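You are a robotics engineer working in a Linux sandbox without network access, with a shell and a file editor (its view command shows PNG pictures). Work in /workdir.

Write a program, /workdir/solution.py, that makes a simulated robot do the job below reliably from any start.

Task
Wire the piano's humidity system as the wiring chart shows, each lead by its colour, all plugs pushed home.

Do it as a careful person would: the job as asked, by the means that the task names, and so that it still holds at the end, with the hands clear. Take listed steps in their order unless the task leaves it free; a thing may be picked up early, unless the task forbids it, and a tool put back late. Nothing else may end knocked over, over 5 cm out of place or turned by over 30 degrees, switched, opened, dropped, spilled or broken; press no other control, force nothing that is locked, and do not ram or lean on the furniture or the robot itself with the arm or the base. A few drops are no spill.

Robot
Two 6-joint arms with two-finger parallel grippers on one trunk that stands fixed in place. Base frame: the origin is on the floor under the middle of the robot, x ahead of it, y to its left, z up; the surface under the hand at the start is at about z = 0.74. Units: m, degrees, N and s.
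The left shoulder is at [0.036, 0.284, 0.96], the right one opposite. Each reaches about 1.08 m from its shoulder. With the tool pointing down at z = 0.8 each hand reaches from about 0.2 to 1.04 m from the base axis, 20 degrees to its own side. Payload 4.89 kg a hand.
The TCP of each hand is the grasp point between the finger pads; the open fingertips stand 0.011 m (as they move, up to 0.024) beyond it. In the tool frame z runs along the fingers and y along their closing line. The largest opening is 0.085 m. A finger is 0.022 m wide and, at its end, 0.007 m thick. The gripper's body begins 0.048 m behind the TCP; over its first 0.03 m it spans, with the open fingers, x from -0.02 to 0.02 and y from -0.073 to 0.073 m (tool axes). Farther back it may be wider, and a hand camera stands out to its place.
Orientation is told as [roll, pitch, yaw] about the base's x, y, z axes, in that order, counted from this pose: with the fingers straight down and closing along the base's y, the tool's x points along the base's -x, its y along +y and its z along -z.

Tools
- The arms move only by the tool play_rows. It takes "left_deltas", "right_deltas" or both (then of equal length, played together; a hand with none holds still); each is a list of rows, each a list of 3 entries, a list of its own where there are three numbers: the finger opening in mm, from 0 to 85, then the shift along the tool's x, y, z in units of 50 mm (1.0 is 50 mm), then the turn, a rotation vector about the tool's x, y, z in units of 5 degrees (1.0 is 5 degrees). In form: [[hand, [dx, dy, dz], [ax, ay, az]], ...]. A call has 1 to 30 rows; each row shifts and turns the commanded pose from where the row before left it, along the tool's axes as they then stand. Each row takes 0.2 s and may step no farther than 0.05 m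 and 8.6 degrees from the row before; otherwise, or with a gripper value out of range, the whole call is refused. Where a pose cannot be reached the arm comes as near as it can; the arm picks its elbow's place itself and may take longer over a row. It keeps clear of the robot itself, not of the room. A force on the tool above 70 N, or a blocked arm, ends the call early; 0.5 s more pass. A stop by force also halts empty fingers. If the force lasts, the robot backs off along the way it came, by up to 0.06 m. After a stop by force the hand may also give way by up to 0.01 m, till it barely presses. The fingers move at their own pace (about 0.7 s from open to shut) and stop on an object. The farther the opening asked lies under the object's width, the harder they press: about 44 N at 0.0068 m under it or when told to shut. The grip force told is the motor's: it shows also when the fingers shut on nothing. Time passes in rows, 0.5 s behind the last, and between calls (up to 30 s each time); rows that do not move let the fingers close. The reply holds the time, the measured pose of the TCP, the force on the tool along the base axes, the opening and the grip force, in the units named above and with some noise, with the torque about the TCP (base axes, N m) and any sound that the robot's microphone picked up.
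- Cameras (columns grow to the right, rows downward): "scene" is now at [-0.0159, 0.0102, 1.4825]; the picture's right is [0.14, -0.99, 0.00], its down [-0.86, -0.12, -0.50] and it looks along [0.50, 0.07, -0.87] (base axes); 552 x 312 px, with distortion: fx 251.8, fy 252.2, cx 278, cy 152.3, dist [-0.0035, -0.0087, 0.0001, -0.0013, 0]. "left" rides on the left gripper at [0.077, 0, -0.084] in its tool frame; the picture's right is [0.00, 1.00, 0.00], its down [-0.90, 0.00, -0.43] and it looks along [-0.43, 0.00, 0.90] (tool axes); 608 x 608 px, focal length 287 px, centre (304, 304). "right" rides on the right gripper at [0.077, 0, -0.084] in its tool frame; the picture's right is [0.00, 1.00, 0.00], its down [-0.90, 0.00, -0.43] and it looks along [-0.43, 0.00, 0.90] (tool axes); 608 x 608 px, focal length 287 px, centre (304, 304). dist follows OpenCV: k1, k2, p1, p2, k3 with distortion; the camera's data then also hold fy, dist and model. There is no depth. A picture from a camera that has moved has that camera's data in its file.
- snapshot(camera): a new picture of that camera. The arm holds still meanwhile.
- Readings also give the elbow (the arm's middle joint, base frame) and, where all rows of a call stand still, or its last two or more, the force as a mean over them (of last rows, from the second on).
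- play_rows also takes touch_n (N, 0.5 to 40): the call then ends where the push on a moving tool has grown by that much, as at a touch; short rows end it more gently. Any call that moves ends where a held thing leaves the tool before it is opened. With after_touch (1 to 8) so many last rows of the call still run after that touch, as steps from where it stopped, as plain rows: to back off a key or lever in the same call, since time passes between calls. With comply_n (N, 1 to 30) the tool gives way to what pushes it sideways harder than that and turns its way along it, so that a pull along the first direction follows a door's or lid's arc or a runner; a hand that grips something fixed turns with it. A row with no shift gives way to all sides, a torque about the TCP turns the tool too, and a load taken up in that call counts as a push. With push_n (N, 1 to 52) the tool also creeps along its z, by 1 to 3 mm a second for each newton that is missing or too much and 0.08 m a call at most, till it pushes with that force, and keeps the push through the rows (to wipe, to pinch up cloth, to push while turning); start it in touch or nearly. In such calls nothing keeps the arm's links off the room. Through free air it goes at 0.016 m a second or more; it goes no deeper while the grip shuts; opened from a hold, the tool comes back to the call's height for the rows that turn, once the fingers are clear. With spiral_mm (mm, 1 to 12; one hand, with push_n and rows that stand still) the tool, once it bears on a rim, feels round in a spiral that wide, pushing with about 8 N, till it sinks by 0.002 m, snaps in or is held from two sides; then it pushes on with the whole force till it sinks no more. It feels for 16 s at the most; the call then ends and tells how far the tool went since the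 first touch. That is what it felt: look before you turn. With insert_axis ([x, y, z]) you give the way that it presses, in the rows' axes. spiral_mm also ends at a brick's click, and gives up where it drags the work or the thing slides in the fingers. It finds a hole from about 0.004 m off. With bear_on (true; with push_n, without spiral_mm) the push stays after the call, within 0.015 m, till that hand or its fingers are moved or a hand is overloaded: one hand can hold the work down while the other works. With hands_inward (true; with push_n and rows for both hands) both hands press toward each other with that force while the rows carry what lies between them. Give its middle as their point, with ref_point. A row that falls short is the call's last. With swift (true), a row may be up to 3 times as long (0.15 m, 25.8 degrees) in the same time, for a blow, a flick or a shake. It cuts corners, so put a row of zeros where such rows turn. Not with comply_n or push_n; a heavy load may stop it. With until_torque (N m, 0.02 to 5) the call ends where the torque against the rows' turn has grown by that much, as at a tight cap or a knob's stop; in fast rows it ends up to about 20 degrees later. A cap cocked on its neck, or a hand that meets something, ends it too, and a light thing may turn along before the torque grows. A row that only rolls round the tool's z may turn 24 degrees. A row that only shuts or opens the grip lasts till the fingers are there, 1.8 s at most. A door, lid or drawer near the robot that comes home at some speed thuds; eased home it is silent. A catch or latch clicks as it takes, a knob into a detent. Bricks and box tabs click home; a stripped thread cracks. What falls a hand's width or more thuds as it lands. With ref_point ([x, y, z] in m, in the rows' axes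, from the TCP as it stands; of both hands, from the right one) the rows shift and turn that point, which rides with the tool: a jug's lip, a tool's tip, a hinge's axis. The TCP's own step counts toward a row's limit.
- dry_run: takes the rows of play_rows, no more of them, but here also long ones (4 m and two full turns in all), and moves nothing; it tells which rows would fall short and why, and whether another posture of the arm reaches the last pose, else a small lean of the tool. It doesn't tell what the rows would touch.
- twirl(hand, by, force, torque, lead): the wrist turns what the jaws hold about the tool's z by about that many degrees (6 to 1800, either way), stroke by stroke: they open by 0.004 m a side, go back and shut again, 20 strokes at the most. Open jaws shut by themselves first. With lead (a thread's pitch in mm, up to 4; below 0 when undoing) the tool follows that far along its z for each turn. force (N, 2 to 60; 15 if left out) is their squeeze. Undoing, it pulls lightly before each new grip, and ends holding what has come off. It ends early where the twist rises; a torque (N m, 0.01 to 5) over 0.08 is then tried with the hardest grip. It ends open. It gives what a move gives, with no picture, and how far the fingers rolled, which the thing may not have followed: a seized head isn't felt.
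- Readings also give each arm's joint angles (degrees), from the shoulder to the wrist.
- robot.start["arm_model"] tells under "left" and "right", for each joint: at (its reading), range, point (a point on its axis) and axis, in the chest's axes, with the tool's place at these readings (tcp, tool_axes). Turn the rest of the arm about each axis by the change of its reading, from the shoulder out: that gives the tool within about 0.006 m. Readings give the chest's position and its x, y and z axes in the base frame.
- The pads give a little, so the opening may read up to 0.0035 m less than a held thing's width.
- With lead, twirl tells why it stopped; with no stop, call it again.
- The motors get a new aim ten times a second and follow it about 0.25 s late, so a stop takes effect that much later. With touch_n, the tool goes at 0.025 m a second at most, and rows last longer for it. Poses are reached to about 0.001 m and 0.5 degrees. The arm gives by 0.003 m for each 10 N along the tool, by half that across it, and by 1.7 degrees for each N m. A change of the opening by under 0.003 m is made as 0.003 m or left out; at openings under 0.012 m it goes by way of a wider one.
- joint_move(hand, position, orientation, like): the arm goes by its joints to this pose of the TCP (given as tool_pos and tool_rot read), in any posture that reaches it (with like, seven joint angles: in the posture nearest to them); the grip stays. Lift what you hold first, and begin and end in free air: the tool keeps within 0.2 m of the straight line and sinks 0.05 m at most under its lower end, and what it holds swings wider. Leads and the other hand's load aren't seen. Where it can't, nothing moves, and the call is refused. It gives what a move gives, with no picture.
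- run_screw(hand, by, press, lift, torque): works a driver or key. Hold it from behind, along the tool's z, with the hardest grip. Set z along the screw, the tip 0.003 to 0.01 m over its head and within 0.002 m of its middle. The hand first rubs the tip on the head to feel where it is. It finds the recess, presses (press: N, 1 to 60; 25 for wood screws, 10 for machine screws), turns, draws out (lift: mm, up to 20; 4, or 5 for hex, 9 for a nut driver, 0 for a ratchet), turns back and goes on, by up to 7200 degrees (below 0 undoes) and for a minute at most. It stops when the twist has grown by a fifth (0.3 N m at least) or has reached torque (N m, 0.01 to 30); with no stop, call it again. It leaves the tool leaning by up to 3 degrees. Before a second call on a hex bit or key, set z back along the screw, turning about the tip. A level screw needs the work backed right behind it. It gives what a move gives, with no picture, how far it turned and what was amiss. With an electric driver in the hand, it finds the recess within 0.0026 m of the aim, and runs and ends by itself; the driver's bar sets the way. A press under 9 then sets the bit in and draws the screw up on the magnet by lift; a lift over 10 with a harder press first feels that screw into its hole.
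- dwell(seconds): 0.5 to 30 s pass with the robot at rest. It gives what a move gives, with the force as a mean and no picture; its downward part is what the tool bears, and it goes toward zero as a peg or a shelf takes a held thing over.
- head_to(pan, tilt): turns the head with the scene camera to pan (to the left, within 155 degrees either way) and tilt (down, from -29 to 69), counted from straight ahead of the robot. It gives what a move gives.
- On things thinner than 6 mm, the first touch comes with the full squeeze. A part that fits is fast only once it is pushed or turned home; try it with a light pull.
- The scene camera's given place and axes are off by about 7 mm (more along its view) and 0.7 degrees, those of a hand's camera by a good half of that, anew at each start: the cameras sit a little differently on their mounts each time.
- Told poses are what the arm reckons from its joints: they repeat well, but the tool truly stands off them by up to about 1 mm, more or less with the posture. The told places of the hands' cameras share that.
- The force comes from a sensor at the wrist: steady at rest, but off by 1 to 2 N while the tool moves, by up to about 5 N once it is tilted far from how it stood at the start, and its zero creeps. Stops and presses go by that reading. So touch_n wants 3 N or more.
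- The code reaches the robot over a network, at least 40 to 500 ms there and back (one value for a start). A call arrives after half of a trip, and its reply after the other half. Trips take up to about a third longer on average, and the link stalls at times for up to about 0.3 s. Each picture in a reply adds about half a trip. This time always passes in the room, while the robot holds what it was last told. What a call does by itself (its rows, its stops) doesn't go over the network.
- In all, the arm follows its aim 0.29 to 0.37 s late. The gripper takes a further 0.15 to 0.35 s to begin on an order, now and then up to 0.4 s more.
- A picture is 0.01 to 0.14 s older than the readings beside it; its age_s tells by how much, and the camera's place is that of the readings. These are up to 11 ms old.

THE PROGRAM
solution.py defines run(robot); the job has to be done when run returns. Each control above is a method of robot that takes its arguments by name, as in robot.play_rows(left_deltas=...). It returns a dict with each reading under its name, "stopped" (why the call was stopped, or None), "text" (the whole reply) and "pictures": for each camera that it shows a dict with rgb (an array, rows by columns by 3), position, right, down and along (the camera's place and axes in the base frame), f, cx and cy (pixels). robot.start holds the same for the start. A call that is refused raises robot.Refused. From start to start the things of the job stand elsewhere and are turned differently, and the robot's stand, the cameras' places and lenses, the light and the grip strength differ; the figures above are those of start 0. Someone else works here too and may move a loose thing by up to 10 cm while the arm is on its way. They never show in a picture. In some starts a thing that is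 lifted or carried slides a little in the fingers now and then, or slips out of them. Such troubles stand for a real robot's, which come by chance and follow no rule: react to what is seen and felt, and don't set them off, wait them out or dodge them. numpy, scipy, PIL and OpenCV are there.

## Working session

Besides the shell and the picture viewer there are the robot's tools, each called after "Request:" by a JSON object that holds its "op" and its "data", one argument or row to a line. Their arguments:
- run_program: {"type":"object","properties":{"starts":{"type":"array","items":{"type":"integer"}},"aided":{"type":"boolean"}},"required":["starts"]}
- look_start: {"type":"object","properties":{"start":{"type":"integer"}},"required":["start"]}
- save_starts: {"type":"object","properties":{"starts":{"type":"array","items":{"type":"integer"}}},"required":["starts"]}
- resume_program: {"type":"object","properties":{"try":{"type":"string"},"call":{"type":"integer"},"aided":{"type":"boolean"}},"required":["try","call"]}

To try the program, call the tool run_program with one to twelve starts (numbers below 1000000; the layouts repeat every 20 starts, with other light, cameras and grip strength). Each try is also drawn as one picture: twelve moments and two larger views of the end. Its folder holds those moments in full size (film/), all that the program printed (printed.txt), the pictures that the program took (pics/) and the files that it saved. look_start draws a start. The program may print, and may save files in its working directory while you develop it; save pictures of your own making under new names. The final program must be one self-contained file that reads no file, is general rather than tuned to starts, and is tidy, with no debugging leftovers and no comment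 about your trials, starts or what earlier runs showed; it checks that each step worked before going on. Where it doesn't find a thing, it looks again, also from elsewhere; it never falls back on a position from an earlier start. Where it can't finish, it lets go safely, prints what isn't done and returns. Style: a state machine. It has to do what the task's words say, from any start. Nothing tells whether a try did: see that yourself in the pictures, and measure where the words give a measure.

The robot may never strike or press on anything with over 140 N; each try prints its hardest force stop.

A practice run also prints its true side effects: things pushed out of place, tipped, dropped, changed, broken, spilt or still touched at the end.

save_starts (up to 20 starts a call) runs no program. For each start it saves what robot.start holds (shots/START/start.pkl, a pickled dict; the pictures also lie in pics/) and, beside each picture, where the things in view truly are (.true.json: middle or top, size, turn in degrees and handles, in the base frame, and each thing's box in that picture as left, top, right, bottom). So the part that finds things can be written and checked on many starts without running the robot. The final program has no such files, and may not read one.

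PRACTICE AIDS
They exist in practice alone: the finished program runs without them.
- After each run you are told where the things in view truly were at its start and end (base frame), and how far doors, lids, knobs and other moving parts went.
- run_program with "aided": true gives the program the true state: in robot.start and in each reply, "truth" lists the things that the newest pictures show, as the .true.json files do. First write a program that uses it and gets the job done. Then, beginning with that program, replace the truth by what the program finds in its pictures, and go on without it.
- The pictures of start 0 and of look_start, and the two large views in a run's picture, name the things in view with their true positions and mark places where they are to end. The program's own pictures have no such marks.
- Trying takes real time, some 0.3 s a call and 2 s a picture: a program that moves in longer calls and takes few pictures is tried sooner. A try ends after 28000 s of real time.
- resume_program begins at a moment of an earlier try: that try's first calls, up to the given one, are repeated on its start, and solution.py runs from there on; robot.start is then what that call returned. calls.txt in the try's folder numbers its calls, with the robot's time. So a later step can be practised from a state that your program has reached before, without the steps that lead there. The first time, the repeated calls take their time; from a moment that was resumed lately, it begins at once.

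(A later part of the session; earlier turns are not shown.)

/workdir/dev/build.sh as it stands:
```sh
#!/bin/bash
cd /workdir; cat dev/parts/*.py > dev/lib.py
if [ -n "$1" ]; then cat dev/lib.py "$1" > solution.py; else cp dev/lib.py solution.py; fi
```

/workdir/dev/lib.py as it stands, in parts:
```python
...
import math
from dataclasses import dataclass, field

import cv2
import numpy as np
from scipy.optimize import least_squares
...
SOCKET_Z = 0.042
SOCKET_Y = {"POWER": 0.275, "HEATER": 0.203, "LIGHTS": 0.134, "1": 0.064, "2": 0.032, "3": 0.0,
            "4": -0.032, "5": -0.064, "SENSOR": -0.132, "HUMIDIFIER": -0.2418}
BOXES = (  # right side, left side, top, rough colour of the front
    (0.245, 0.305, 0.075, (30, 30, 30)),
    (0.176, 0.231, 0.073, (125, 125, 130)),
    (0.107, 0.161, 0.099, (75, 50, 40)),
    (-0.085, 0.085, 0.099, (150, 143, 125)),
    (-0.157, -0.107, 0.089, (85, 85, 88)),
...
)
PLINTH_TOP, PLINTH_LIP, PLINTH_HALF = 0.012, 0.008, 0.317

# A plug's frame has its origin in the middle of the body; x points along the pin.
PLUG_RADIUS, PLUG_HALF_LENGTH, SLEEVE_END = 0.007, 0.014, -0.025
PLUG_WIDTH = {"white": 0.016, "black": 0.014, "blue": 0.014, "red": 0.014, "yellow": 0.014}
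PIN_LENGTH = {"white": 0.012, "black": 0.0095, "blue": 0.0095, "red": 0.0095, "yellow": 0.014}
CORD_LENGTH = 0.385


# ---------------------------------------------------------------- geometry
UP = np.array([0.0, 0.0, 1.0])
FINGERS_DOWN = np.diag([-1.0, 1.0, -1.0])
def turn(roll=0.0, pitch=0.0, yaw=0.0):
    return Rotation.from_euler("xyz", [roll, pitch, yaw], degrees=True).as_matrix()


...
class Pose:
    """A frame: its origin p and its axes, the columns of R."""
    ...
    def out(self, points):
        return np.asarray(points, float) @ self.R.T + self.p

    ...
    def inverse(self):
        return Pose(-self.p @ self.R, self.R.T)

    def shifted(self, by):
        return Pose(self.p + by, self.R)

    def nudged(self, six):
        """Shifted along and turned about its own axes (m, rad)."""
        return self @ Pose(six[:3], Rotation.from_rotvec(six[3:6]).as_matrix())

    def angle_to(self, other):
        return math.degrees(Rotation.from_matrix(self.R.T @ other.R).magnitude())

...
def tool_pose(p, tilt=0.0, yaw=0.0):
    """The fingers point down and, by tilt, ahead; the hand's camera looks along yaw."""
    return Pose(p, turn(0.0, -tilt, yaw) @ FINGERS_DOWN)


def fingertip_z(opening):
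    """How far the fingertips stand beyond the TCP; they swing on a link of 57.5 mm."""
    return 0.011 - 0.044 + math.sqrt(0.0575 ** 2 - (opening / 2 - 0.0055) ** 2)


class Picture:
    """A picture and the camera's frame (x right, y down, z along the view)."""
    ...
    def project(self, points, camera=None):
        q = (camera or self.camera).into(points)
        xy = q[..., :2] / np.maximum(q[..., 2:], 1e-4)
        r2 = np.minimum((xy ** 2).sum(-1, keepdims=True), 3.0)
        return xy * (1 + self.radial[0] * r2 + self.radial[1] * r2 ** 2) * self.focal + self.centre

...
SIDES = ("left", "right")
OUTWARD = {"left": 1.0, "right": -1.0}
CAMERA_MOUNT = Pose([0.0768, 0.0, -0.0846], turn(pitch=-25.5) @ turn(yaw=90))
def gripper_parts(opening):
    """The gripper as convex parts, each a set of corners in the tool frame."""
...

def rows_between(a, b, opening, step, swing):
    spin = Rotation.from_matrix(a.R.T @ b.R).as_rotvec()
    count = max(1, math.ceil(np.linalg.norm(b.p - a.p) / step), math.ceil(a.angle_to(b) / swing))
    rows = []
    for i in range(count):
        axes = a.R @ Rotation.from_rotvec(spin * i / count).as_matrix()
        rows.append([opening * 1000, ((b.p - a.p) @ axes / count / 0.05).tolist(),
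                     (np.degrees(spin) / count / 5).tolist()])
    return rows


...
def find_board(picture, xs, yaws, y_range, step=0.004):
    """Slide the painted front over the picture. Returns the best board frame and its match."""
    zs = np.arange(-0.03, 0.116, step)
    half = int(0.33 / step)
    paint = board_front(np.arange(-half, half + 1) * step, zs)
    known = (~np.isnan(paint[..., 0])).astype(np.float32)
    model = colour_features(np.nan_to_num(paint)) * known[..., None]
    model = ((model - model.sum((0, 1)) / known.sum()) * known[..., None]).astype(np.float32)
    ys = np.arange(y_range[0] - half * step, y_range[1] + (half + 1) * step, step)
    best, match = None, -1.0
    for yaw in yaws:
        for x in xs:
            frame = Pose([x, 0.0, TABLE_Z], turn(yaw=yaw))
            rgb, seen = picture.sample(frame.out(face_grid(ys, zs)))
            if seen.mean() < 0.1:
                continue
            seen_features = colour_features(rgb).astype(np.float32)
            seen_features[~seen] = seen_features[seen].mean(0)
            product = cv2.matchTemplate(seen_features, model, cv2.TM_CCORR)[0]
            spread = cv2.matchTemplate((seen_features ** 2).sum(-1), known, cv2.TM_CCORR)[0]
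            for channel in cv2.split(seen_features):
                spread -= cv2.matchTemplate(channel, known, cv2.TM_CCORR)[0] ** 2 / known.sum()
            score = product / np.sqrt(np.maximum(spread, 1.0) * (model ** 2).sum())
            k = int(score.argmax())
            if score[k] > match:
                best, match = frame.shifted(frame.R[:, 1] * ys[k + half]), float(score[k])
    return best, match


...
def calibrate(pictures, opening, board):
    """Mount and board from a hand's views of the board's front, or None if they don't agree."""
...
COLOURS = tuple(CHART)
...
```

View /workdir/runs/009_start13/film.png

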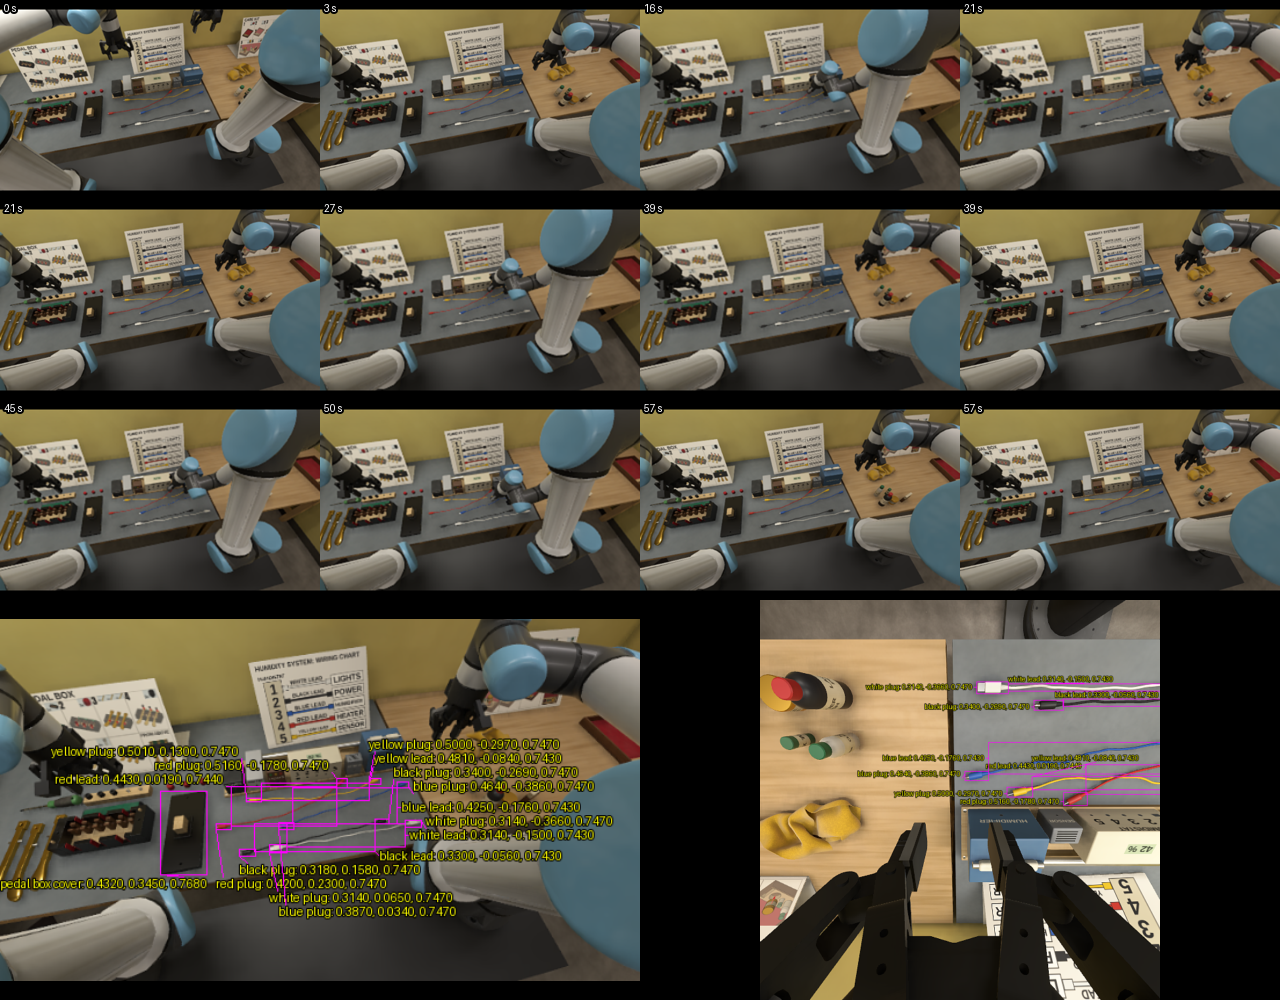

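```bash
cd /workdir && cp -r dev/parts dev/parts_v0 && python3 - <<'EOF'
import re
p='dev/parts/00_head.py'; s=open(p).read()
s=s.replace('from dataclasses import dataclass, field\n','from dataclasses import dataclass\nfrom functools import lru_cache\nfrom itertools import combinations, product\n')
s=s.replace('''PLINTH_TOP, PLINTH_LIP, PLINTH_HALF = 0.012, 0.008, 0.317
''','''PLINTH_TOP, PLINTH_LIP, PLINTH_HALF = 0.012, 0.008, 0.317
MAT_FRONT, MAT_RIGHT, MAT_LEFT = -0.275, -0.328, 0.374
NEIGHBOURS = (  # two corners each: the humidifier's rollers, the pedal box cover and its knob, the bottles
    ((0.03, -0.305, 0.0), (0.15, -0.175, 0.15)),
    ((-0.24, 0.382, 0.0), (0.035, 0.5, 0.02)),
    ((-0.15, 0.415, 0.0), (-0.055, 0.465, 0.056)),
    ((-0.26, -0.6, 0.0), (-0.08, -0.47, 0.125)),
)
''')
s=s.replace('PLUG_RADIUS, PLUG_HALF_LENGTH, SLEEVE_END = 0.007, 0.014, -0.025','PLUG_RADIUS, PLUG_HALF_LENGTH, SLEEVE_END = 0.007, 0.013, -0.025')
s=s.replace('PIN_LENGTH = {"white": 0.012, "black": 0.0095, "blue": 0.0095, "red": 0.0095, "yellow": 0.014}','PIN_LENGTH = {"white": 0.013, "black": 0.01, "blue": 0.01, "red": 0.01, "yellow": 0.014}')
open(p,'w').write(s)
p='dev/parts/20_board.py'; s=open(p).read()
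s=s.replace('product = cv2','overlap = cv2').replace('score = product /','score = overlap /')
open(p,'w').write(s)
p='dev/parts/15_robot.py'; s=open(p).read()
s=s[:s.index('def rows_between')]+'''def waypoints(poses, step, swing):
    """The path cut into steps of at most that many metres and degrees, its start included."""
    points = [poses[0]]
    for a, b in zip(poses, poses[1:]):
        spin = Rotation.from_matrix(a.R.T @ b.R).as_rotvec()
        count = max(1, math.ceil(np.linalg.norm(b.p - a.p) / step), math.ceil(a.angle_to(b) / swing))
        points += [Pose(a.p + (b.p - a.p) * share, a.R @ Rotation.from_rotvec(spin * share).as_matrix())
                   for share in np.arange(1, count + 1) / count]
    return points


class Hand:
    """One arm. Its poses and pictures are told in its working frame: the base's, later the board's."""

    def __init__(self, rig, side):
        self.rig, self.side = rig, side
        self.frame = Pose(np.zeros(3), np.eye(3))
        self.mount = CAMERA_MOUNT
        self.bias = np.zeros(3)
        self.opening = 0.085
        self.aim = self.pose

    def read(self, name):
        return self.rig.reading[f"{self.side}_{name}"]

    @property
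    def pose(self):
        return self.frame.inverse() @ Pose(self.read("tool_pos") + self.bias,
                                           turn(*self.read("tool_rot")) @ FINGERS_DOWN)

    @property
    def force(self):
        return self.read("contact_force") @ self.frame.R

    @property
    def width(self):
        return self.read("width")

    @property
    def home(self):
        return self.frame.inverse() @ tool_pose([0.36, OUTWARD[self.side] * 0.6, 1.08])

    def work_in(self, frame):
        self.aim, self.frame = frame.inverse() @ self.frame @ self.aim, frame

    def rows(self, points):
        steps = [a.inverse() @ b for a, b in zip(points, points[1:])]
        return {self.side + "_deltas": [
            [self.opening * 1000, (step.p / 0.05).tolist(),
             (Rotation.from_matrix(step.R).as_rotvec(degrees=True) / 5).tolist()] for step in steps]}

    def reaches(self, *path):
        rows = self.rows(waypoints([self.aim, *path], 0.25, 40.0))
        return "fall short" not in self.rig.robot.dry_run(**rows)["text"]

    def move(self, *path, **options):
        return self.rig.move({self: path}, **options)

    def hold_still(self, count=1, **options):
        return self.rig.play(**self.rows([self.aim] * (count + 1)), **options)

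    def grip(self, opening):
        self.opening = opening
        self.hold_still()

    def look(self):
        """Takes a picture; further moves count from where that picture puts the tool."""
        picture = Picture(self.rig.robot.snapshot(camera=self.side)["pictures"][self.side])
        tool = picture.camera @ CAMERA_MOUNT.inverse()
        self.bias = tool.p - self.read("tool_pos")
        picture.tool = self.aim = self.frame.inverse() @ tool
        picture.camera = picture.tool @ self.mount
        for part in gripper_parts(self.width):
            corners = np.clip(picture.project(part, self.mount), -3000, 3000)
            cv2.fillConvexPoly(picture.hidden, cv2.convexHull(corners.round().astype(np.int32)), 1)
        picture.hidden = cv2.dilate(picture.hidden, np.ones((5, 5), np.uint8))
        return picture


class Rig:
    """Both arms and the newest reading."""

    def __init__(self, robot):
        self.robot, self.reading = robot, robot.start
        self.hands = {side: Hand(self, side) for side in SIDES}

    def play(self, **arguments):
        self.reading = self.robot.play_rows(**arguments)
        return self.reading

    def move(self, paths, step=0.045, swing=8.0, **options):
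        """Moves hands along their paths together. True if all of them got there."""
        points = {hand: waypoints([hand.aim, *path], step, swing) for hand, path in paths.items()}
        length = max(map(len, points.values())) + 1
        for first in range(0, length - 1, 30):
            rows = {}
            for hand, own in points.items():
                batch = (own + own[-1:] * (length - len(own)))[first:first + 31]
                rows.update(hand.rows(batch))
                hand.aim = batch[-1]
            stopped = self.play(**rows, **options)["stopped"]
            if stopped or any(np.linalg.norm(hand.pose.p - hand.aim.p) > 0.012 or hand.pose.angle_to(hand.aim) > 4
                              for hand in paths):
                for hand in paths:
                    hand.aim = hand.pose
                return False
        return True
'''
open(p,'w').write(s)
EOF
cat > dev/parts/40_plan.py <<'EOF'


# ---------------------------------------------------------------- keeping clear
SAFE_Z = 0.135  # fingertips above this pass over everything near the board's front


@lru_cache(maxsize=None)
def gripper_cloud(opening):
    """Points all over the gripper, its camera and the wrist, in the tool frame."""
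    camera = np.array(list(product((0.03, 0.1), (-0.025, 0.025), (-0.125, -0.075))))
    wrist = np.array([(0.045 * math.cos(a), 0.045 * math.sin(a), z)
                      for a in np.arange(8) * math.pi / 4 for z in (-0.1, -0.2)])
    shares = np.linspace(0, 1, 6)[:, None]
    return np.concatenate([a + (b - a) * shares for part in (*gripper_parts(opening), camera, wrist)
                           for a, b in combinations(part, 2)])


def obstacles(filled):
    """What stands on the table, with the plugs in these sockets: the low and the high corners of blocks."""
    blocks = [((0.0, right, 0.0), (0.15, left, top)) for right, left, top, _ in BOXES]
    blocks.append(((-PLINTH_LIP, -PLINTH_HALF, 0.0), (0.15, PLINTH_HALF, PLINTH_TOP)))
    blocks += [((-0.038, SOCKET_Y[name] - 0.008, 0.0), (0.0, SOCKET_Y[name] + 0.008, SOCKET_Z + PLUG_RADIUS))
               for name in filled]
    return np.array(blocks + list(NEIGHBOURS)).swapaxes(0, 1)


def clearance(tool, opening, blocks):
    points = tool.out(gripper_cloud(opening))
    near = np.all((blocks[0] < points.max(0) + 0.02) & (blocks[1] > points.min(0) - 0.02), axis=1)
    points = points[points[:, 2] < 0.17, None]
    return np.maximum(blocks[0][near] - points, points - blocks[1][near]).max(-1).min(initial=0.02)


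def lowest_point(tool, opening):
    return tool.out(np.concatenate(gripper_parts(opening)[:2]))[:, 2].min()


def tips_at(point, tilt, yaw, opening=0.014):
    """The tool pose that has the middle between the fingertips at this point."""
    return tool_pose(point, tilt, yaw).nudged([0, 0, -fingertip_z(opening), 0, 0, 0])


def camera_over(x, y, height, tilt=-12.0):
    """The tool pose that has the hand's camera at this place, looking nearly straight down."""
    tool = tool_pose([x, y, height], tilt)
    return tool.shifted(-tool.R @ CAMERA_MOUNT.p)
EOF
cat > dev/x_common.py <<'EOF'

import pickle
def extra(r):
    keys = ('clock', 'left_', 'right_', 'chest', 'head')
    return [l for l in r['text'].split('\n') if not l.startswith(keys) and 'joints allow' not in l]
def save(name, p, **k):
    pickle.dump(dict(rgb=p.rgb.astype(np.uint8), tool=(p.tool.p, p.tool.R), cam=(p.camera.p, p.camera.R), hidden=p.hidden, **k), open(name + '.pkl', 'wb'))
def setup(robot, sides=SIDES):
    rig = Rig(robot)
    board, m = find_board(Picture(robot.start['pictures']['scene']), np.arange(0.45, 0.75, 0.01), [0.0], (-0.4, 0.4), 0.005)
    print(rig.move({h: [h.home] for s, h in rig.hands.items()}))
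    for s in sides:
        h = rig.hands[s]
        h.move(board @ tool_pose([-0.10, 0, 0.2], 20))
        p = h.look(); pics = [p]
        b, m = find_board(p, board.p[0] + np.arange(-0.05, 0.05, 0.003), [0.0], (board.p[1] - 0.05, board.p[1] + 0.05), 0.003)
        for x, y, z, t, yaw in [(-0.05, 0.09, 0.13, 15, -20), (-0.07, 0, 0.11, 10, 0), (-0.05, -0.09, 0.13, 15, 20)]:
            h.move(b @ tool_pose([x, y, z], t, yaw)); pics.append(h.look())
        h.mount, b = calibrate(pics, h.width, b)
        h.work_in(b)
        print(s, b.p.round(4), b.yaw)
        h.move(tool_pose([-0.12, 0, 0.2], 10), h.home)
    return rig
EOF
cat > dev/x_views.py <<'EOF'
def run(robot):
    rig = setup(robot)
    truth = robot.snapshot(camera='scene')['truth']
    blocks = obstacles([])
    for side, h in rig.hands.items():
        h.opening = 0.026
        print(h.move(camera_over(-0.16, 0.025, 0.43))); save('survey_' + side, h.look(), truth=truth, board=(h.frame.p, h.frame.R))
        for colour in COLOURS:
            t = max([t for t in truth if t['name'] == colour + ' plug'], key=lambda t: OUTWARD[side] * t['centre'][1])
            P = h.frame.inverse() @ Pose(t['centre'], turn(yaw=t['yaw'] + 90))
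            A = camera_over(P.p[0] - 0.03, P.p[1], 0.26)
            ok = h.move(A); save(f'{colour}_{side}_a', h.look(), true=(P.p, P.R), t=t)
            G = tips_at(P.out([-0.003, 0, 0.018]), 10, P.yaw)
            if clearance(G, 0.026, blocks) < 0.005:
                G = tips_at(P.p + [-0.01, 0, 0.025], 20, 0)
            via = G.shifted(UP * 0.11)
            r = h.reaches(via, G); print(colour, side, ok, r, clearance(G, 0.026, blocks), lowest_point(A, 0.026))
            if r and clearance(G, 0.026, blocks) > 0.004:
                h.move(via, G); save(f'{colour}_{side}_b', h.look(), true=(P.p, P.R), t=t)
                h.move(via)
        h.move(h.home)
EOF
cat dev/x_common.py dev/x_views.py > /tmp/x.py && dev/build.sh /tmp/x.py && python3 -c "
import sys; sys.path.insert(0,'dev')
from lib import *
import time
b=obstacles([]); print(gripper_cloud(0.026).shape)
t=time.time()
for D in (0.05,0.06,0.07,0.08): print([round(clearance(tips_at([-D,y,0.005],10,90),0.026,b),4) for y in (0.3,0.2,0.13,0,-0.25)])
print(time.time()-t)
"
```

```text
(4308, 3)
[np.float64(-0.0048), np.float64(-0.0034), np.float64(-0.0129), np.float64(-0.0142), np.float64(-0.0178)]
[np.float64(0.0006), np.float64(0.0018), np.float64(-0.0076), np.float64(-0.0076), np.float64(-0.0081)]
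[np.float64(0.0071), np.float64(0.0023), np.float64(0.0022), np.float64(0.0019), np.float64(0.0014)]
[np.float64(0.0124), np.float64(0.0117), np.float64(0.0117), np.float64(0.0117), np.float64(0.0112)]
0.026864051818847656
```

Request:
{"op": "run_program", "data": {
  "starts": [5,6,7,13,14,16,17,19],
  "aided": true
}}

```text
start 5: the program ran to its end; ended at 133 s after 86 calls; force stops 0; side effects: none; picture: runs/011_start5/film.png
truly, at the start (base frame, m): black lead middle [0.393, 0.242, 0.743]; black plug middle [0.459, 0.445, 0.747], turned -17.0 degrees; black plug middle [0.325, 0.039, 0.747], turned 162.0 degrees; red lead middle [0.426, 0.12, 0.743]; red plug middle [0.405, 0.332, 0.747], turned 12.0 degrees; red plug middle [0.426, -0.093, 0.747], turned -180.0 degrees; white lead middle [0.29, 0.075, 0.743]; white plug middle [0.297, 0.291, 0.747], turned -2.0 degrees; white plug middle [0.283, -0.14, 0.747], turned 178.0 degrees; yellow lead middle [0.491, 0.075, 0.743]; yellow plug middle [0.502, 0.29, 0.747], turned -3.0 degrees; yellow plug middle [0.479, -0.141, 0.747], turned 177.0 degrees; blue lead middle [0.373, 0.081, 0.744]; blue plug middle [0.392, 0.294, 0.747], turned -5.0 degrees; blue plug middle [0.351, -0.131, 0.747], turned 174.0 degrees; wiring chart middle [0.814, 0.047, 0.873], turned -88.0 degrees
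truly, at the end (base frame, m): black lead middle [0.393, 0.242, 0.743]; black plug middle [0.459, 0.445, 0.747], turned -17.0 degrees; black plug middle [0.325, 0.039, 0.747], turned 162.0 degrees; red lead middle [0.426, 0.12, 0.743]; red plug middle [0.405, 0.332, 0.747], turned 12.0 degrees; red plug middle [0.426, -0.093, 0.747], turned -180.0 degrees; white lead middle [0.29, 0.075, 0.743]; white plug middle [0.297, 0.291, 0.747], turned -2.0 degrees; white plug middle [0.283, -0.14, 0.747], turned 178.0 degrees; yellow lead middle [0.491, 0.075, 0.743]; yellow plug middle [0.502, 0.29, 0.747], turned -3.0 degrees; yellow plug middle [0.479, -0.141, 0.747], turned 177.0 degrees; blue lead middle [0.373, 0.081, 0.744]; blue plug middle [0.392, 0.294, 0.747], turned -5.0 degrees; blue plug middle [0.351, -0.131, 0.747], turned 174.0 degrees; key brush middle [0.325, -0.585, 0.77], turned -70.0 degrees
True
left [0.5353 0.1044 0.74  ] 0.012231866108288452
right [0.5341 0.1035 0.7399] -0.076399212241346
True
white left True True 0.02 0.13550994452451795
black left True True 0.02 0.13550994452451795
blue left True True 0.02 0.13550994452451795
red left True True 0.02 0.13550994452451795
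yellow left True True 0.02 0.13550994452451795
True
white right True True 0.02 0.13550994452451795
black right True True 0.02 0.13550994452451795
blue right True True 0.02 0.13550994452451795
red right True True 0.02 0.13550994452451795
yellow right True True 0.02 0.13550994452451795

start 6: the program ran to its end; ended at 156 s after 86 calls; force stops 0; side effects: none; picture: runs/011_start6/film.png
truly, at the start (base frame, m): black lead middle [0.469, 0.047, 0.743]; black plug middle [0.45, 0.26, 0.747], turned 6.0 degrees; black plug middle [0.484, -0.166, 0.747], turned -175.0 degrees; red lead middle [0.498, -0.085, 0.743]; red plug middle [0.497, 0.129, 0.747], turned 1.0 degrees; red plug middle [0.493, -0.299, 0.747], turned 178.0 degrees; white lead middle [0.29, -0.048, 0.743]; white plug middle [0.283, 0.167, 0.747], turned 2.0 degrees; white plug middle [0.296, -0.264, 0.747], turned -178.0 degrees; yellow lead middle [0.473, -0.076, 0.745]; yellow plug middle [0.515, 0.135, 0.747], turned -16.0 degrees; yellow plug middle [0.463, -0.291, 0.747], turned -180.0 degrees; blue lead middle [0.364, 0.033, 0.743]; blue plug middle [0.356, 0.247, 0.747], turned 2.0 degrees; blue plug middle [0.372, -0.181, 0.747], turned -178.0 degrees; felt buffer middle [0.612, 0.35, 0.749], turned -90.0 degrees
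truly, at the end (base frame, m): black lead middle [0.469, 0.047, 0.743]; black plug middle [0.45, 0.26, 0.747], turned 6.0 degrees; black plug middle [0.484, -0.166, 0.747], turned -175.0 degrees; red lead middle [0.498, -0.085, 0.743]; red plug middle [0.497, 0.129, 0.747], turned 1.0 degrees; red plug middle [0.493, -0.299, 0.747], turned 178.0 degrees; white lead middle [0.29, -0.048, 0.743]; white plug middle [0.283, 0.167, 0.747], turned 2.0 degrees; white plug middle [0.296, -0.264, 0.747], turned -178.0 degrees; yellow lead middle [0.473, -0.076, 0.745]; yellow plug middle [0.515, 0.135, 0.747], turned -16.0 degrees; yellow plug middle [0.463, -0.291, 0.747], turned -180.0 degrees; blue lead middle [0.364, 0.033, 0.743]; blue plug middle [0.356, 0.247, 0.747], turned 2.0 degrees; blue plug middle [0.372, -0.181, 0.747], turned -178.0 degrees; polish bottle middle [0.325, -0.57, 0.799], turned -90.0 degrees
True
left [ 0.5334 -0.0456  0.7404] 0.04222440796605387
right [ 0.5315 -0.0453  0.7398] 0.004701004425602887
True
white left True True 0.02 0.13550994452451795
black left True True 0.02 0.13550994452451795
blue left True True 0.02 0.13550994452451795
red left True True 0.02 0.13550994452451795
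yellow left True True 0.018059670763329108 0.13550994452451795
True
white right True True 0.02 0.13550994452451795
black right True True 0.02 0.13550994452451795
blue right True True 0.02 0.13550994452451795
red right True True 0.02 0.13550994452451795
yellow right True True 0.02 0.13550994452451795

start 7: the program ran to its end; ended at 149 s after 86 calls; force stops 0; side effects: none; picture: runs/011_start7/film.png
truly, at the start (base frame, m): black lead middle [0.427, -0.013, 0.743]; black plug middle [0.416, 0.2, 0.747], turned 3.0 degrees; black plug middle [0.437, -0.227, 0.747], turned -177.0 degrees; red lead middle [0.607, 0.046, 0.744]; red plug middle [0.593, 0.258, 0.747], turned -2.0 degrees; red plug middle [0.597, -0.163, 0.747], turned 161.0 degrees; white lead middle [0.414, -0.095, 0.743]; white plug middle [0.406, 0.12, 0.747], turned 2.0 degrees; white plug middle [0.422, -0.31, 0.747], turned -178.0 degrees; yellow lead middle [0.595, -0.074, 0.743]; yellow plug middle [0.605, 0.141, 0.747], turned 7.0 degrees; yellow plug middle [0.577, -0.288, 0.747], turned 178.0 degrees; blue lead middle [0.498, -0.089, 0.743]; blue plug middle [0.474, 0.124, 0.747], turned 6.0 degrees; blue plug middle [0.521, -0.301, 0.747], turned -174.0 degrees; key cleaner bottle middle [0.5, -0.57, 0.788], turned -90.0 degrees
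truly, at the end (base frame, m): black lead middle [0.427, -0.013, 0.743]; black plug middle [0.416, 0.2, 0.747], turned 3.0 degrees; black plug middle [0.437, -0.227, 0.747], turned -177.0 degrees; red lead middle [0.607, 0.046, 0.744]; red plug middle [0.593, 0.258, 0.747], turned -2.0 degrees; red plug middle [0.597, -0.163, 0.747], turned 161.0 degrees; white lead middle [0.414, -0.095, 0.743]; white plug middle [0.406, 0.12, 0.747], turned 2.0 degrees; white plug middle [0.422, -0.31, 0.747], turned -178.0 degrees; yellow lead middle [0.595, -0.074, 0.743]; yellow plug middle [0.605, 0.141, 0.747], turned 7.0 degrees; yellow plug middle [0.577, -0.288, 0.747], turned 178.0 degrees; blue lead middle [0.498, -0.089, 0.743]; blue plug middle [0.474, 0.124, 0.747], turned 6.0 degrees; blue plug middle [0.521, -0.301, 0.747], turned -174.0 degrees; polish bottle middle [0.425, -0.57, 0.799], turned -90.0 degrees
True
left [ 0.6329 -0.0447  0.7405] 0.09114876013156993
right [ 0.6337 -0.043   0.7399] 0.07852515462057194
True
white left True True 0.02 0.13550994452451795
black left True True 0.02 0.13550994452451795
blue left True True 0.02 0.13550994452451795
red left True True 0.02 0.13550994452451795
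yellow left True True 0.02 0.13550994452451795
True
white right True True 0.02 0.13550994452451795
black right True True 0.02 0.13550994452451795
blue right True True 0.02 0.13550994452451795
red right True True 0.02 0.13550994452451795
yellow right True True 0.02 0.13550994452451795

start 13: the program ran to its end; ended at 144 s after 86 calls; force stops 0; side effects: none; picture: runs/011_start13/film.png
truly, at the start (base frame, m): black lead middle [0.33, -0.056, 0.743]; black plug middle [0.318, 0.158, 0.747], turned 3.0 degrees; black plug middle [0.34, -0.269, 0.747], turned -177.0 degrees; red lead middle [0.438, 0.021, 0.744]; red plug middle [0.42, 0.232, 0.747], turned 0.0 degrees; red plug middle [0.511, -0.175, 0.747], turned -146.0 degrees; white lead middle [0.314, -0.15, 0.743]; white plug middle [0.314, 0.065, 0.747], turned 0.0 degrees; white plug middle [0.314, -0.366, 0.747], turned -180.0 degrees; yellow lead middle [0.481, -0.084, 0.743]; yellow plug middle [0.502, 0.13, 0.747], turned -6.0 degrees; yellow plug middle [0.5, -0.296, 0.747], turned -163.0 degrees; blue lead middle [0.425, -0.176, 0.743]; blue plug middle [0.387, 0.034, 0.747], turned 10.0 degrees; blue plug middle [0.464, -0.386, 0.747], turned -167.0 degrees; felt buffer middle [0.612, 0.3, 0.749], turned -90.0 degrees
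truly, at the end (base frame, m): black lead middle [0.33, -0.056, 0.743]; black plug middle [0.318, 0.158, 0.747], turned 3.0 degrees; black plug middle [0.34, -0.269, 0.747], turned -177.0 degrees; red lead middle [0.438, 0.021, 0.744]; red plug middle [0.42, 0.232, 0.747], turned 0.0 degrees; red plug middle [0.511, -0.175, 0.747], turned -146.0 degrees; white lead middle [0.314, -0.15, 0.743]; white plug middle [0.314, 0.065, 0.747], turned 0.0 degrees; white plug middle [0.314, -0.366, 0.747], turned -180.0 degrees; yellow lead middle [0.481, -0.084, 0.743]; yellow plug middle [0.502, 0.13, 0.747], turned -6.0 degrees; yellow plug middle [0.5, -0.296, 0.747], turned -163.0 degrees; blue lead middle [0.425, -0.176, 0.743]; blue plug middle [0.387, 0.034, 0.747], turned 10.0 degrees; blue plug middle [0.464, -0.386, 0.747], turned -167.0 degrees; polish bottle middle [0.325, -0.62, 0.799], turned -90.0 degrees
True
left [ 0.5343 -0.0957  0.7404] -0.029268651697603343
right [ 0.5328 -0.095   0.7409] -0.029919094993413085
True
white left True True 0.02 0.13550994452451795
black left True True 0.02 0.13550994452451795
blue left True True 0.02 0.13550994452451795
red left True True 0.02 0.13550994452451795
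yellow left True True 0.02 0.13550994452451795
True
white right True True 0.02 0.13550994452451795
black right True True 0.02 0.13550994452451795
blue right True True 0.02 0.13550994452451795
red right True True 0.02 0.13550994452451795
yellow right True True 0.02 0.13550994452451795

start 14: the program ran to its end; ended at 132 s after 86 calls; force stops 0; side effects: none; picture: runs/011_start14/film.png
truly, at the start (base frame, m): black lead middle [0.462, 0.159, 0.744]; black plug middle [0.517, 0.364, 0.747], turned -18.0 degrees; black plug middle [0.441, -0.052, 0.747], turned -177.0 degrees; red lead middle [0.482, 0.134, 0.743]; red plug middle [0.447, 0.343, 0.747], turned 0.0 degrees; red plug middle [0.524, -0.074, 0.747], turned -175.0 degrees; white lead middle [0.398, 0.053, 0.743]; white plug middle [0.403, 0.268, 0.747], turned -2.0 degrees; white plug middle [0.392, -0.162, 0.747], turned 178.0 degrees; yellow lead middle [0.568, 0.036, 0.743]; yellow plug middle [0.546, 0.251, 0.747], turned 6.0 degrees; yellow plug middle [0.59, -0.179, 0.747], turned -174.0 degrees; blue lead middle [0.483, -0.036, 0.744]; blue plug middle [0.61, 0.116, 0.747], turned -63.0 degrees; blue plug middle [0.44, -0.239, 0.747], turned 174.0 degrees; felt buffer middle [0.712, 0.45, 0.749], turned -90.0 degrees
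truly, at the end (base frame, m): black lead middle [0.462, 0.159, 0.744]; black plug middle [0.517, 0.364, 0.747], turned -18.0 degrees; black plug middle [0.441, -0.052, 0.747], turned -177.0 degrees; red lead middle [0.482, 0.134, 0.743]; red plug middle [0.447, 0.343, 0.747], turned 0.0 degrees; red plug middle [0.524, -0.074, 0.747], turned -175.0 degrees; white lead middle [0.398, 0.053, 0.743]; white plug middle [0.403, 0.268, 0.747], turned -2.0 degrees; white plug middle [0.392, -0.162, 0.747], turned 178.0 degrees; yellow lead middle [0.568, 0.036, 0.743]; yellow plug middle [0.546, 0.251, 0.747], turned 6.0 degrees; yellow plug middle [0.59, -0.179, 0.747], turned -174.0 degrees; blue lead middle [0.483, -0.036, 0.744]; blue plug middle [0.61, 0.116, 0.747], turned -63.0 degrees; blue plug middle [0.44, -0.239, 0.747], turned 174.0 degrees; key brush middle [0.425, -0.635, 0.77], turned -70.0 degrees
True
left [0.6357 0.055  0.7412] 0.06611702549026018
right [0.635  0.0537 0.7398] -0.10003456954185853
True
white left True True 0.02 0.13550994452451795
black left True True 0.02 0.13550994452451795
blue left True True 0.02 0.13550994452451795
red left True True 0.02 0.13550994452451795
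yellow left True True 0.018017574919882262 0.13550994452451795
True
white right True True 0.02 0.13550994452451795
black right True True 0.02 0.13550994452451795
blue right True True 0.02 0.13550994452451795
red right True True 0.02 0.13550994452451795
yellow right True True 0.02 0.13550994452451795

start 16: the program ran to its end; ended at 140 s after 83 calls; force stops 0; side effects: none; picture: runs/011_start16/film.png
truly, at the start (base frame, m): black lead middle [0.364, 0.038, 0.743]; black plug middle [0.395, 0.25, 0.747], turned -9.0 degrees; black plug middle [0.331, -0.173, 0.747], turned 171.0 degrees; red lead middle [0.459, 0.057, 0.743]; red plug middle [0.511, 0.264, 0.747], turned -14.0 degrees; red plug middle [0.411, -0.151, 0.747], turned 169.0 degrees; white lead middle [0.276, -0.101, 0.743]; white plug middle [0.277, 0.114, 0.747], turned 0.0 degrees; white plug middle [0.275, -0.317, 0.747], turned 180.0 degrees; yellow lead middle [0.497, -0.088, 0.743]; yellow plug middle [0.493, 0.128, 0.747], turned 1.0 degrees; yellow plug middle [0.501, -0.304, 0.747], turned -179.0 degrees; blue lead middle [0.393, -0.074, 0.743]; blue plug middle [0.369, 0.138, 0.747], turned 6.0 degrees; blue plug middle [0.417, -0.286, 0.747], turned -174.0 degrees; felt buffer middle [0.612, 0.35, 0.749], turned -90.0 degrees
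truly, at the end (base frame, m): black lead middle [0.364, 0.038, 0.743]; black plug middle [0.395, 0.25, 0.747], turned -9.0 degrees; black plug middle [0.331, -0.173, 0.747], turned 171.0 degrees; red lead middle [0.459, 0.057, 0.743]; red plug middle [0.511, 0.264, 0.747], turned -14.0 degrees; red plug middle [0.411, -0.151, 0.747], turned 169.0 degrees; white lead middle [0.276, -0.101, 0.743]; white plug middle [0.277, 0.114, 0.747], turned 0.0 degrees; white plug middle [0.275, -0.317, 0.747], turned 180.0 degrees; yellow lead middle [0.497, -0.088, 0.743]; yellow plug middle [0.493, 0.128, 0.747], turned 1.0 degrees; yellow plug middle [0.501, -0.304, 0.747], turned -179.0 degrees; blue lead middle [0.393, -0.074, 0.743]; blue plug middle [0.369, 0.138, 0.747], turned 6.0 degrees; blue plug middle [0.417, -0.286, 0.747], turned -174.0 degrees; polish bottle middle [0.325, -0.57, 0.799], turned -90.0 degrees
True
left [ 0.5362 -0.0449  0.7406] 0.05588264348659031
right [ 0.5357 -0.0468  0.7402] -0.07801988023573193
True
white left True True 0.02 0.13550994452451795
black left True True 0.02 0.13550994452451795
blue left True True 0.02 0.13550994452451795
red left True True 0.02 0.13550994452451795
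yellow left True True 0.02 0.13550994452451795
True
white right True False 0.02 0.13550994452451795
black right True True 0.02 0.13550994452451795
blue right True True 0.02 0.13550994452451795
red right True True 0.02 0.13550994452451795
yellow right True True 0.02 0.13550994452451795

start 17: the program ran to its end; ended at 129 s after 86 calls; force stops 0; side effects: none; picture: runs/011_start17/film.png
truly, at the start (base frame, m): black lead middle [0.384, -0.09, 0.743]; black plug middle [0.372, 0.123, 0.747], turned 3.0 degrees; black plug middle [0.394, -0.304, 0.747], turned -177.0 degrees; red lead middle [0.504, -0.118, 0.744]; red plug middle [0.475, 0.092, 0.747], turned -1.0 degrees; red plug middle [0.547, -0.326, 0.747], turned -175.0 degrees; white lead middle [0.332, -0.046, 0.743]; white plug middle [0.334, 0.17, 0.747], turned 0.0 degrees; white plug middle [0.33, -0.261, 0.747], turned 180.0 degrees; yellow lead middle [0.516, 0.014, 0.744]; yellow plug middle [0.518, 0.228, 0.747], turned -4.0 degrees; yellow plug middle [0.466, -0.186, 0.751], turned 143.0 degrees; blue lead middle [0.506, -0.073, 0.744]; blue plug middle [0.568, 0.131, 0.747], turned -13.0 degrees; blue plug middle [0.455, -0.279, 0.747], turned 174.0 degrees; felt buffer middle [0.662, 0.35, 0.749], turned -90.0 degrees
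truly, at the end (base frame, m): black lead middle [0.384, -0.09, 0.743]; black plug middle [0.372, 0.123, 0.747], turned 3.0 degrees; black plug middle [0.394, -0.304, 0.747], turned -177.0 degrees; red lead middle [0.504, -0.118, 0.744]; red plug middle [0.475, 0.092, 0.747], turned -1.0 degrees; red plug middle [0.547, -0.326, 0.747], turned -175.0 degrees; white lead middle [0.332, -0.046, 0.743]; white plug middle [0.334, 0.17, 0.747], turned 0.0 degrees; white plug middle [0.33, -0.261, 0.747], turned 180.0 degrees; yellow lead middle [0.516, 0.014, 0.744]; yellow plug middle [0.518, 0.228, 0.747], turned -4.0 degrees; yellow plug middle [0.466, -0.186, 0.751], turned 143.0 degrees; blue lead middle [0.506, -0.073, 0.744]; blue plug middle [0.568, 0.131, 0.747], turned -13.0 degrees; blue plug middle [0.455, -0.279, 0.747], turned 174.0 degrees; polish bottle middle [0.375, -0.57, 0.799], turned -90.0 degrees
True
left [ 0.5843 -0.0442  0.7409] 0.023423773614686203
right [ 0.5853 -0.0435  0.7416] -0.04276190765298737
True
white left True True 0.02 0.13550994452451795
black left True True 0.02 0.13550994452451795
blue left True True 0.016004816774316824 0.13550994452451795
red left True True 0.02 0.13550994452451795
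yellow left True True 0.01353192790840256 0.13550994452451795
True
white right True True 0.02 0.13550994452451795
black right True True 0.02 0.13550994452451795
blue right True True 0.02 0.13550994452451795
red right True True 0.02 0.13550994452451795
yellow right True True 0.02 0.13550994452451795

start 19: the program ran to its end; ended at 154 s after 86 calls; force stops 0; side effects: none; picture: runs/011_start19/film.png
truly, at the start (base frame, m): black lead middle [0.375, 0.14, 0.743]; black plug middle [0.417, 0.349, 0.747], turned -10.0 degrees; black plug middle [0.352, -0.07, 0.747], turned -177.0 degrees; red lead middle [0.415, 0.073, 0.743]; red plug middle [0.42, 0.287, 0.747], turned -2.0 degrees; red plug middle [0.414, -0.14, 0.747], turned -179.0 degrees; white lead middle [0.31, -0.015, 0.743]; white plug middle [0.288, 0.199, 0.747], turned 6.0 degrees; white plug middle [0.332, -0.23, 0.747], turned -174.0 degrees; yellow lead middle [0.474, 0.118, 0.743]; yellow plug middle [0.496, 0.333, 0.747], turned -6.0 degrees; yellow plug middle [0.452, -0.097, 0.747], turned 174.0 degrees; blue lead middle [0.386, 0.004, 0.744]; blue plug middle [0.367, 0.216, 0.747], turned -2.0 degrees; blue plug middle [0.41, -0.209, 0.747], turned -174.0 degrees; wiring chart middle [0.809, 0.026, 0.873], turned -89.0 degrees
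truly, at the end (base frame, m): black lead middle [0.375, 0.14, 0.743]; black plug middle [0.417, 0.349, 0.747], turned -10.0 degrees; black plug middle [0.352, -0.07, 0.747], turned -177.0 degrees; red lead middle [0.415, 0.073, 0.743]; red plug middle [0.42, 0.287, 0.747], turned -2.0 degrees; red plug middle [0.414, -0.14, 0.747], turned -179.0 degrees; white lead middle [0.31, -0.015, 0.743]; white plug middle [0.288, 0.199, 0.747], turned 6.0 degrees; white plug middle [0.332, -0.23, 0.747], turned -174.0 degrees; yellow lead middle [0.474, 0.118, 0.743]; yellow plug middle [0.496, 0.333, 0.747], turned -6.0 degrees; yellow plug middle [0.452, -0.097, 0.747], turned 174.0 degrees; blue lead middle [0.386, 0.004, 0.744]; blue plug middle [0.367, 0.216, 0.747], turned -2.0 degrees; blue plug middle [0.41, -0.209, 0.747], turned -174.0 degrees; key brush middle [0.325, -0.635, 0.77], turned -70.0 degrees
True
left [0.5346 0.055  0.7397] -0.08904663549877431
right [0.5357 0.0553 0.7401] -0.018069059464219453
True
white left True True 0.02 0.13550994452451795
black left True True 0.02 0.13550994452451795
blue left True True 0.02 0.13550994452451795
red left True True 0.02 0.13550994452451795
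yellow left True True 0.02 0.13550994452451795
True
white right True True 0.02 0.13550994452451795
black right True True 0.02 0.13550994452451795
blue right True True 0.02 0.13550994452451795
red right True True 0.02 0.13550994452451795
yellow right True True 0.015755349150462616 0.13550994452451795
```

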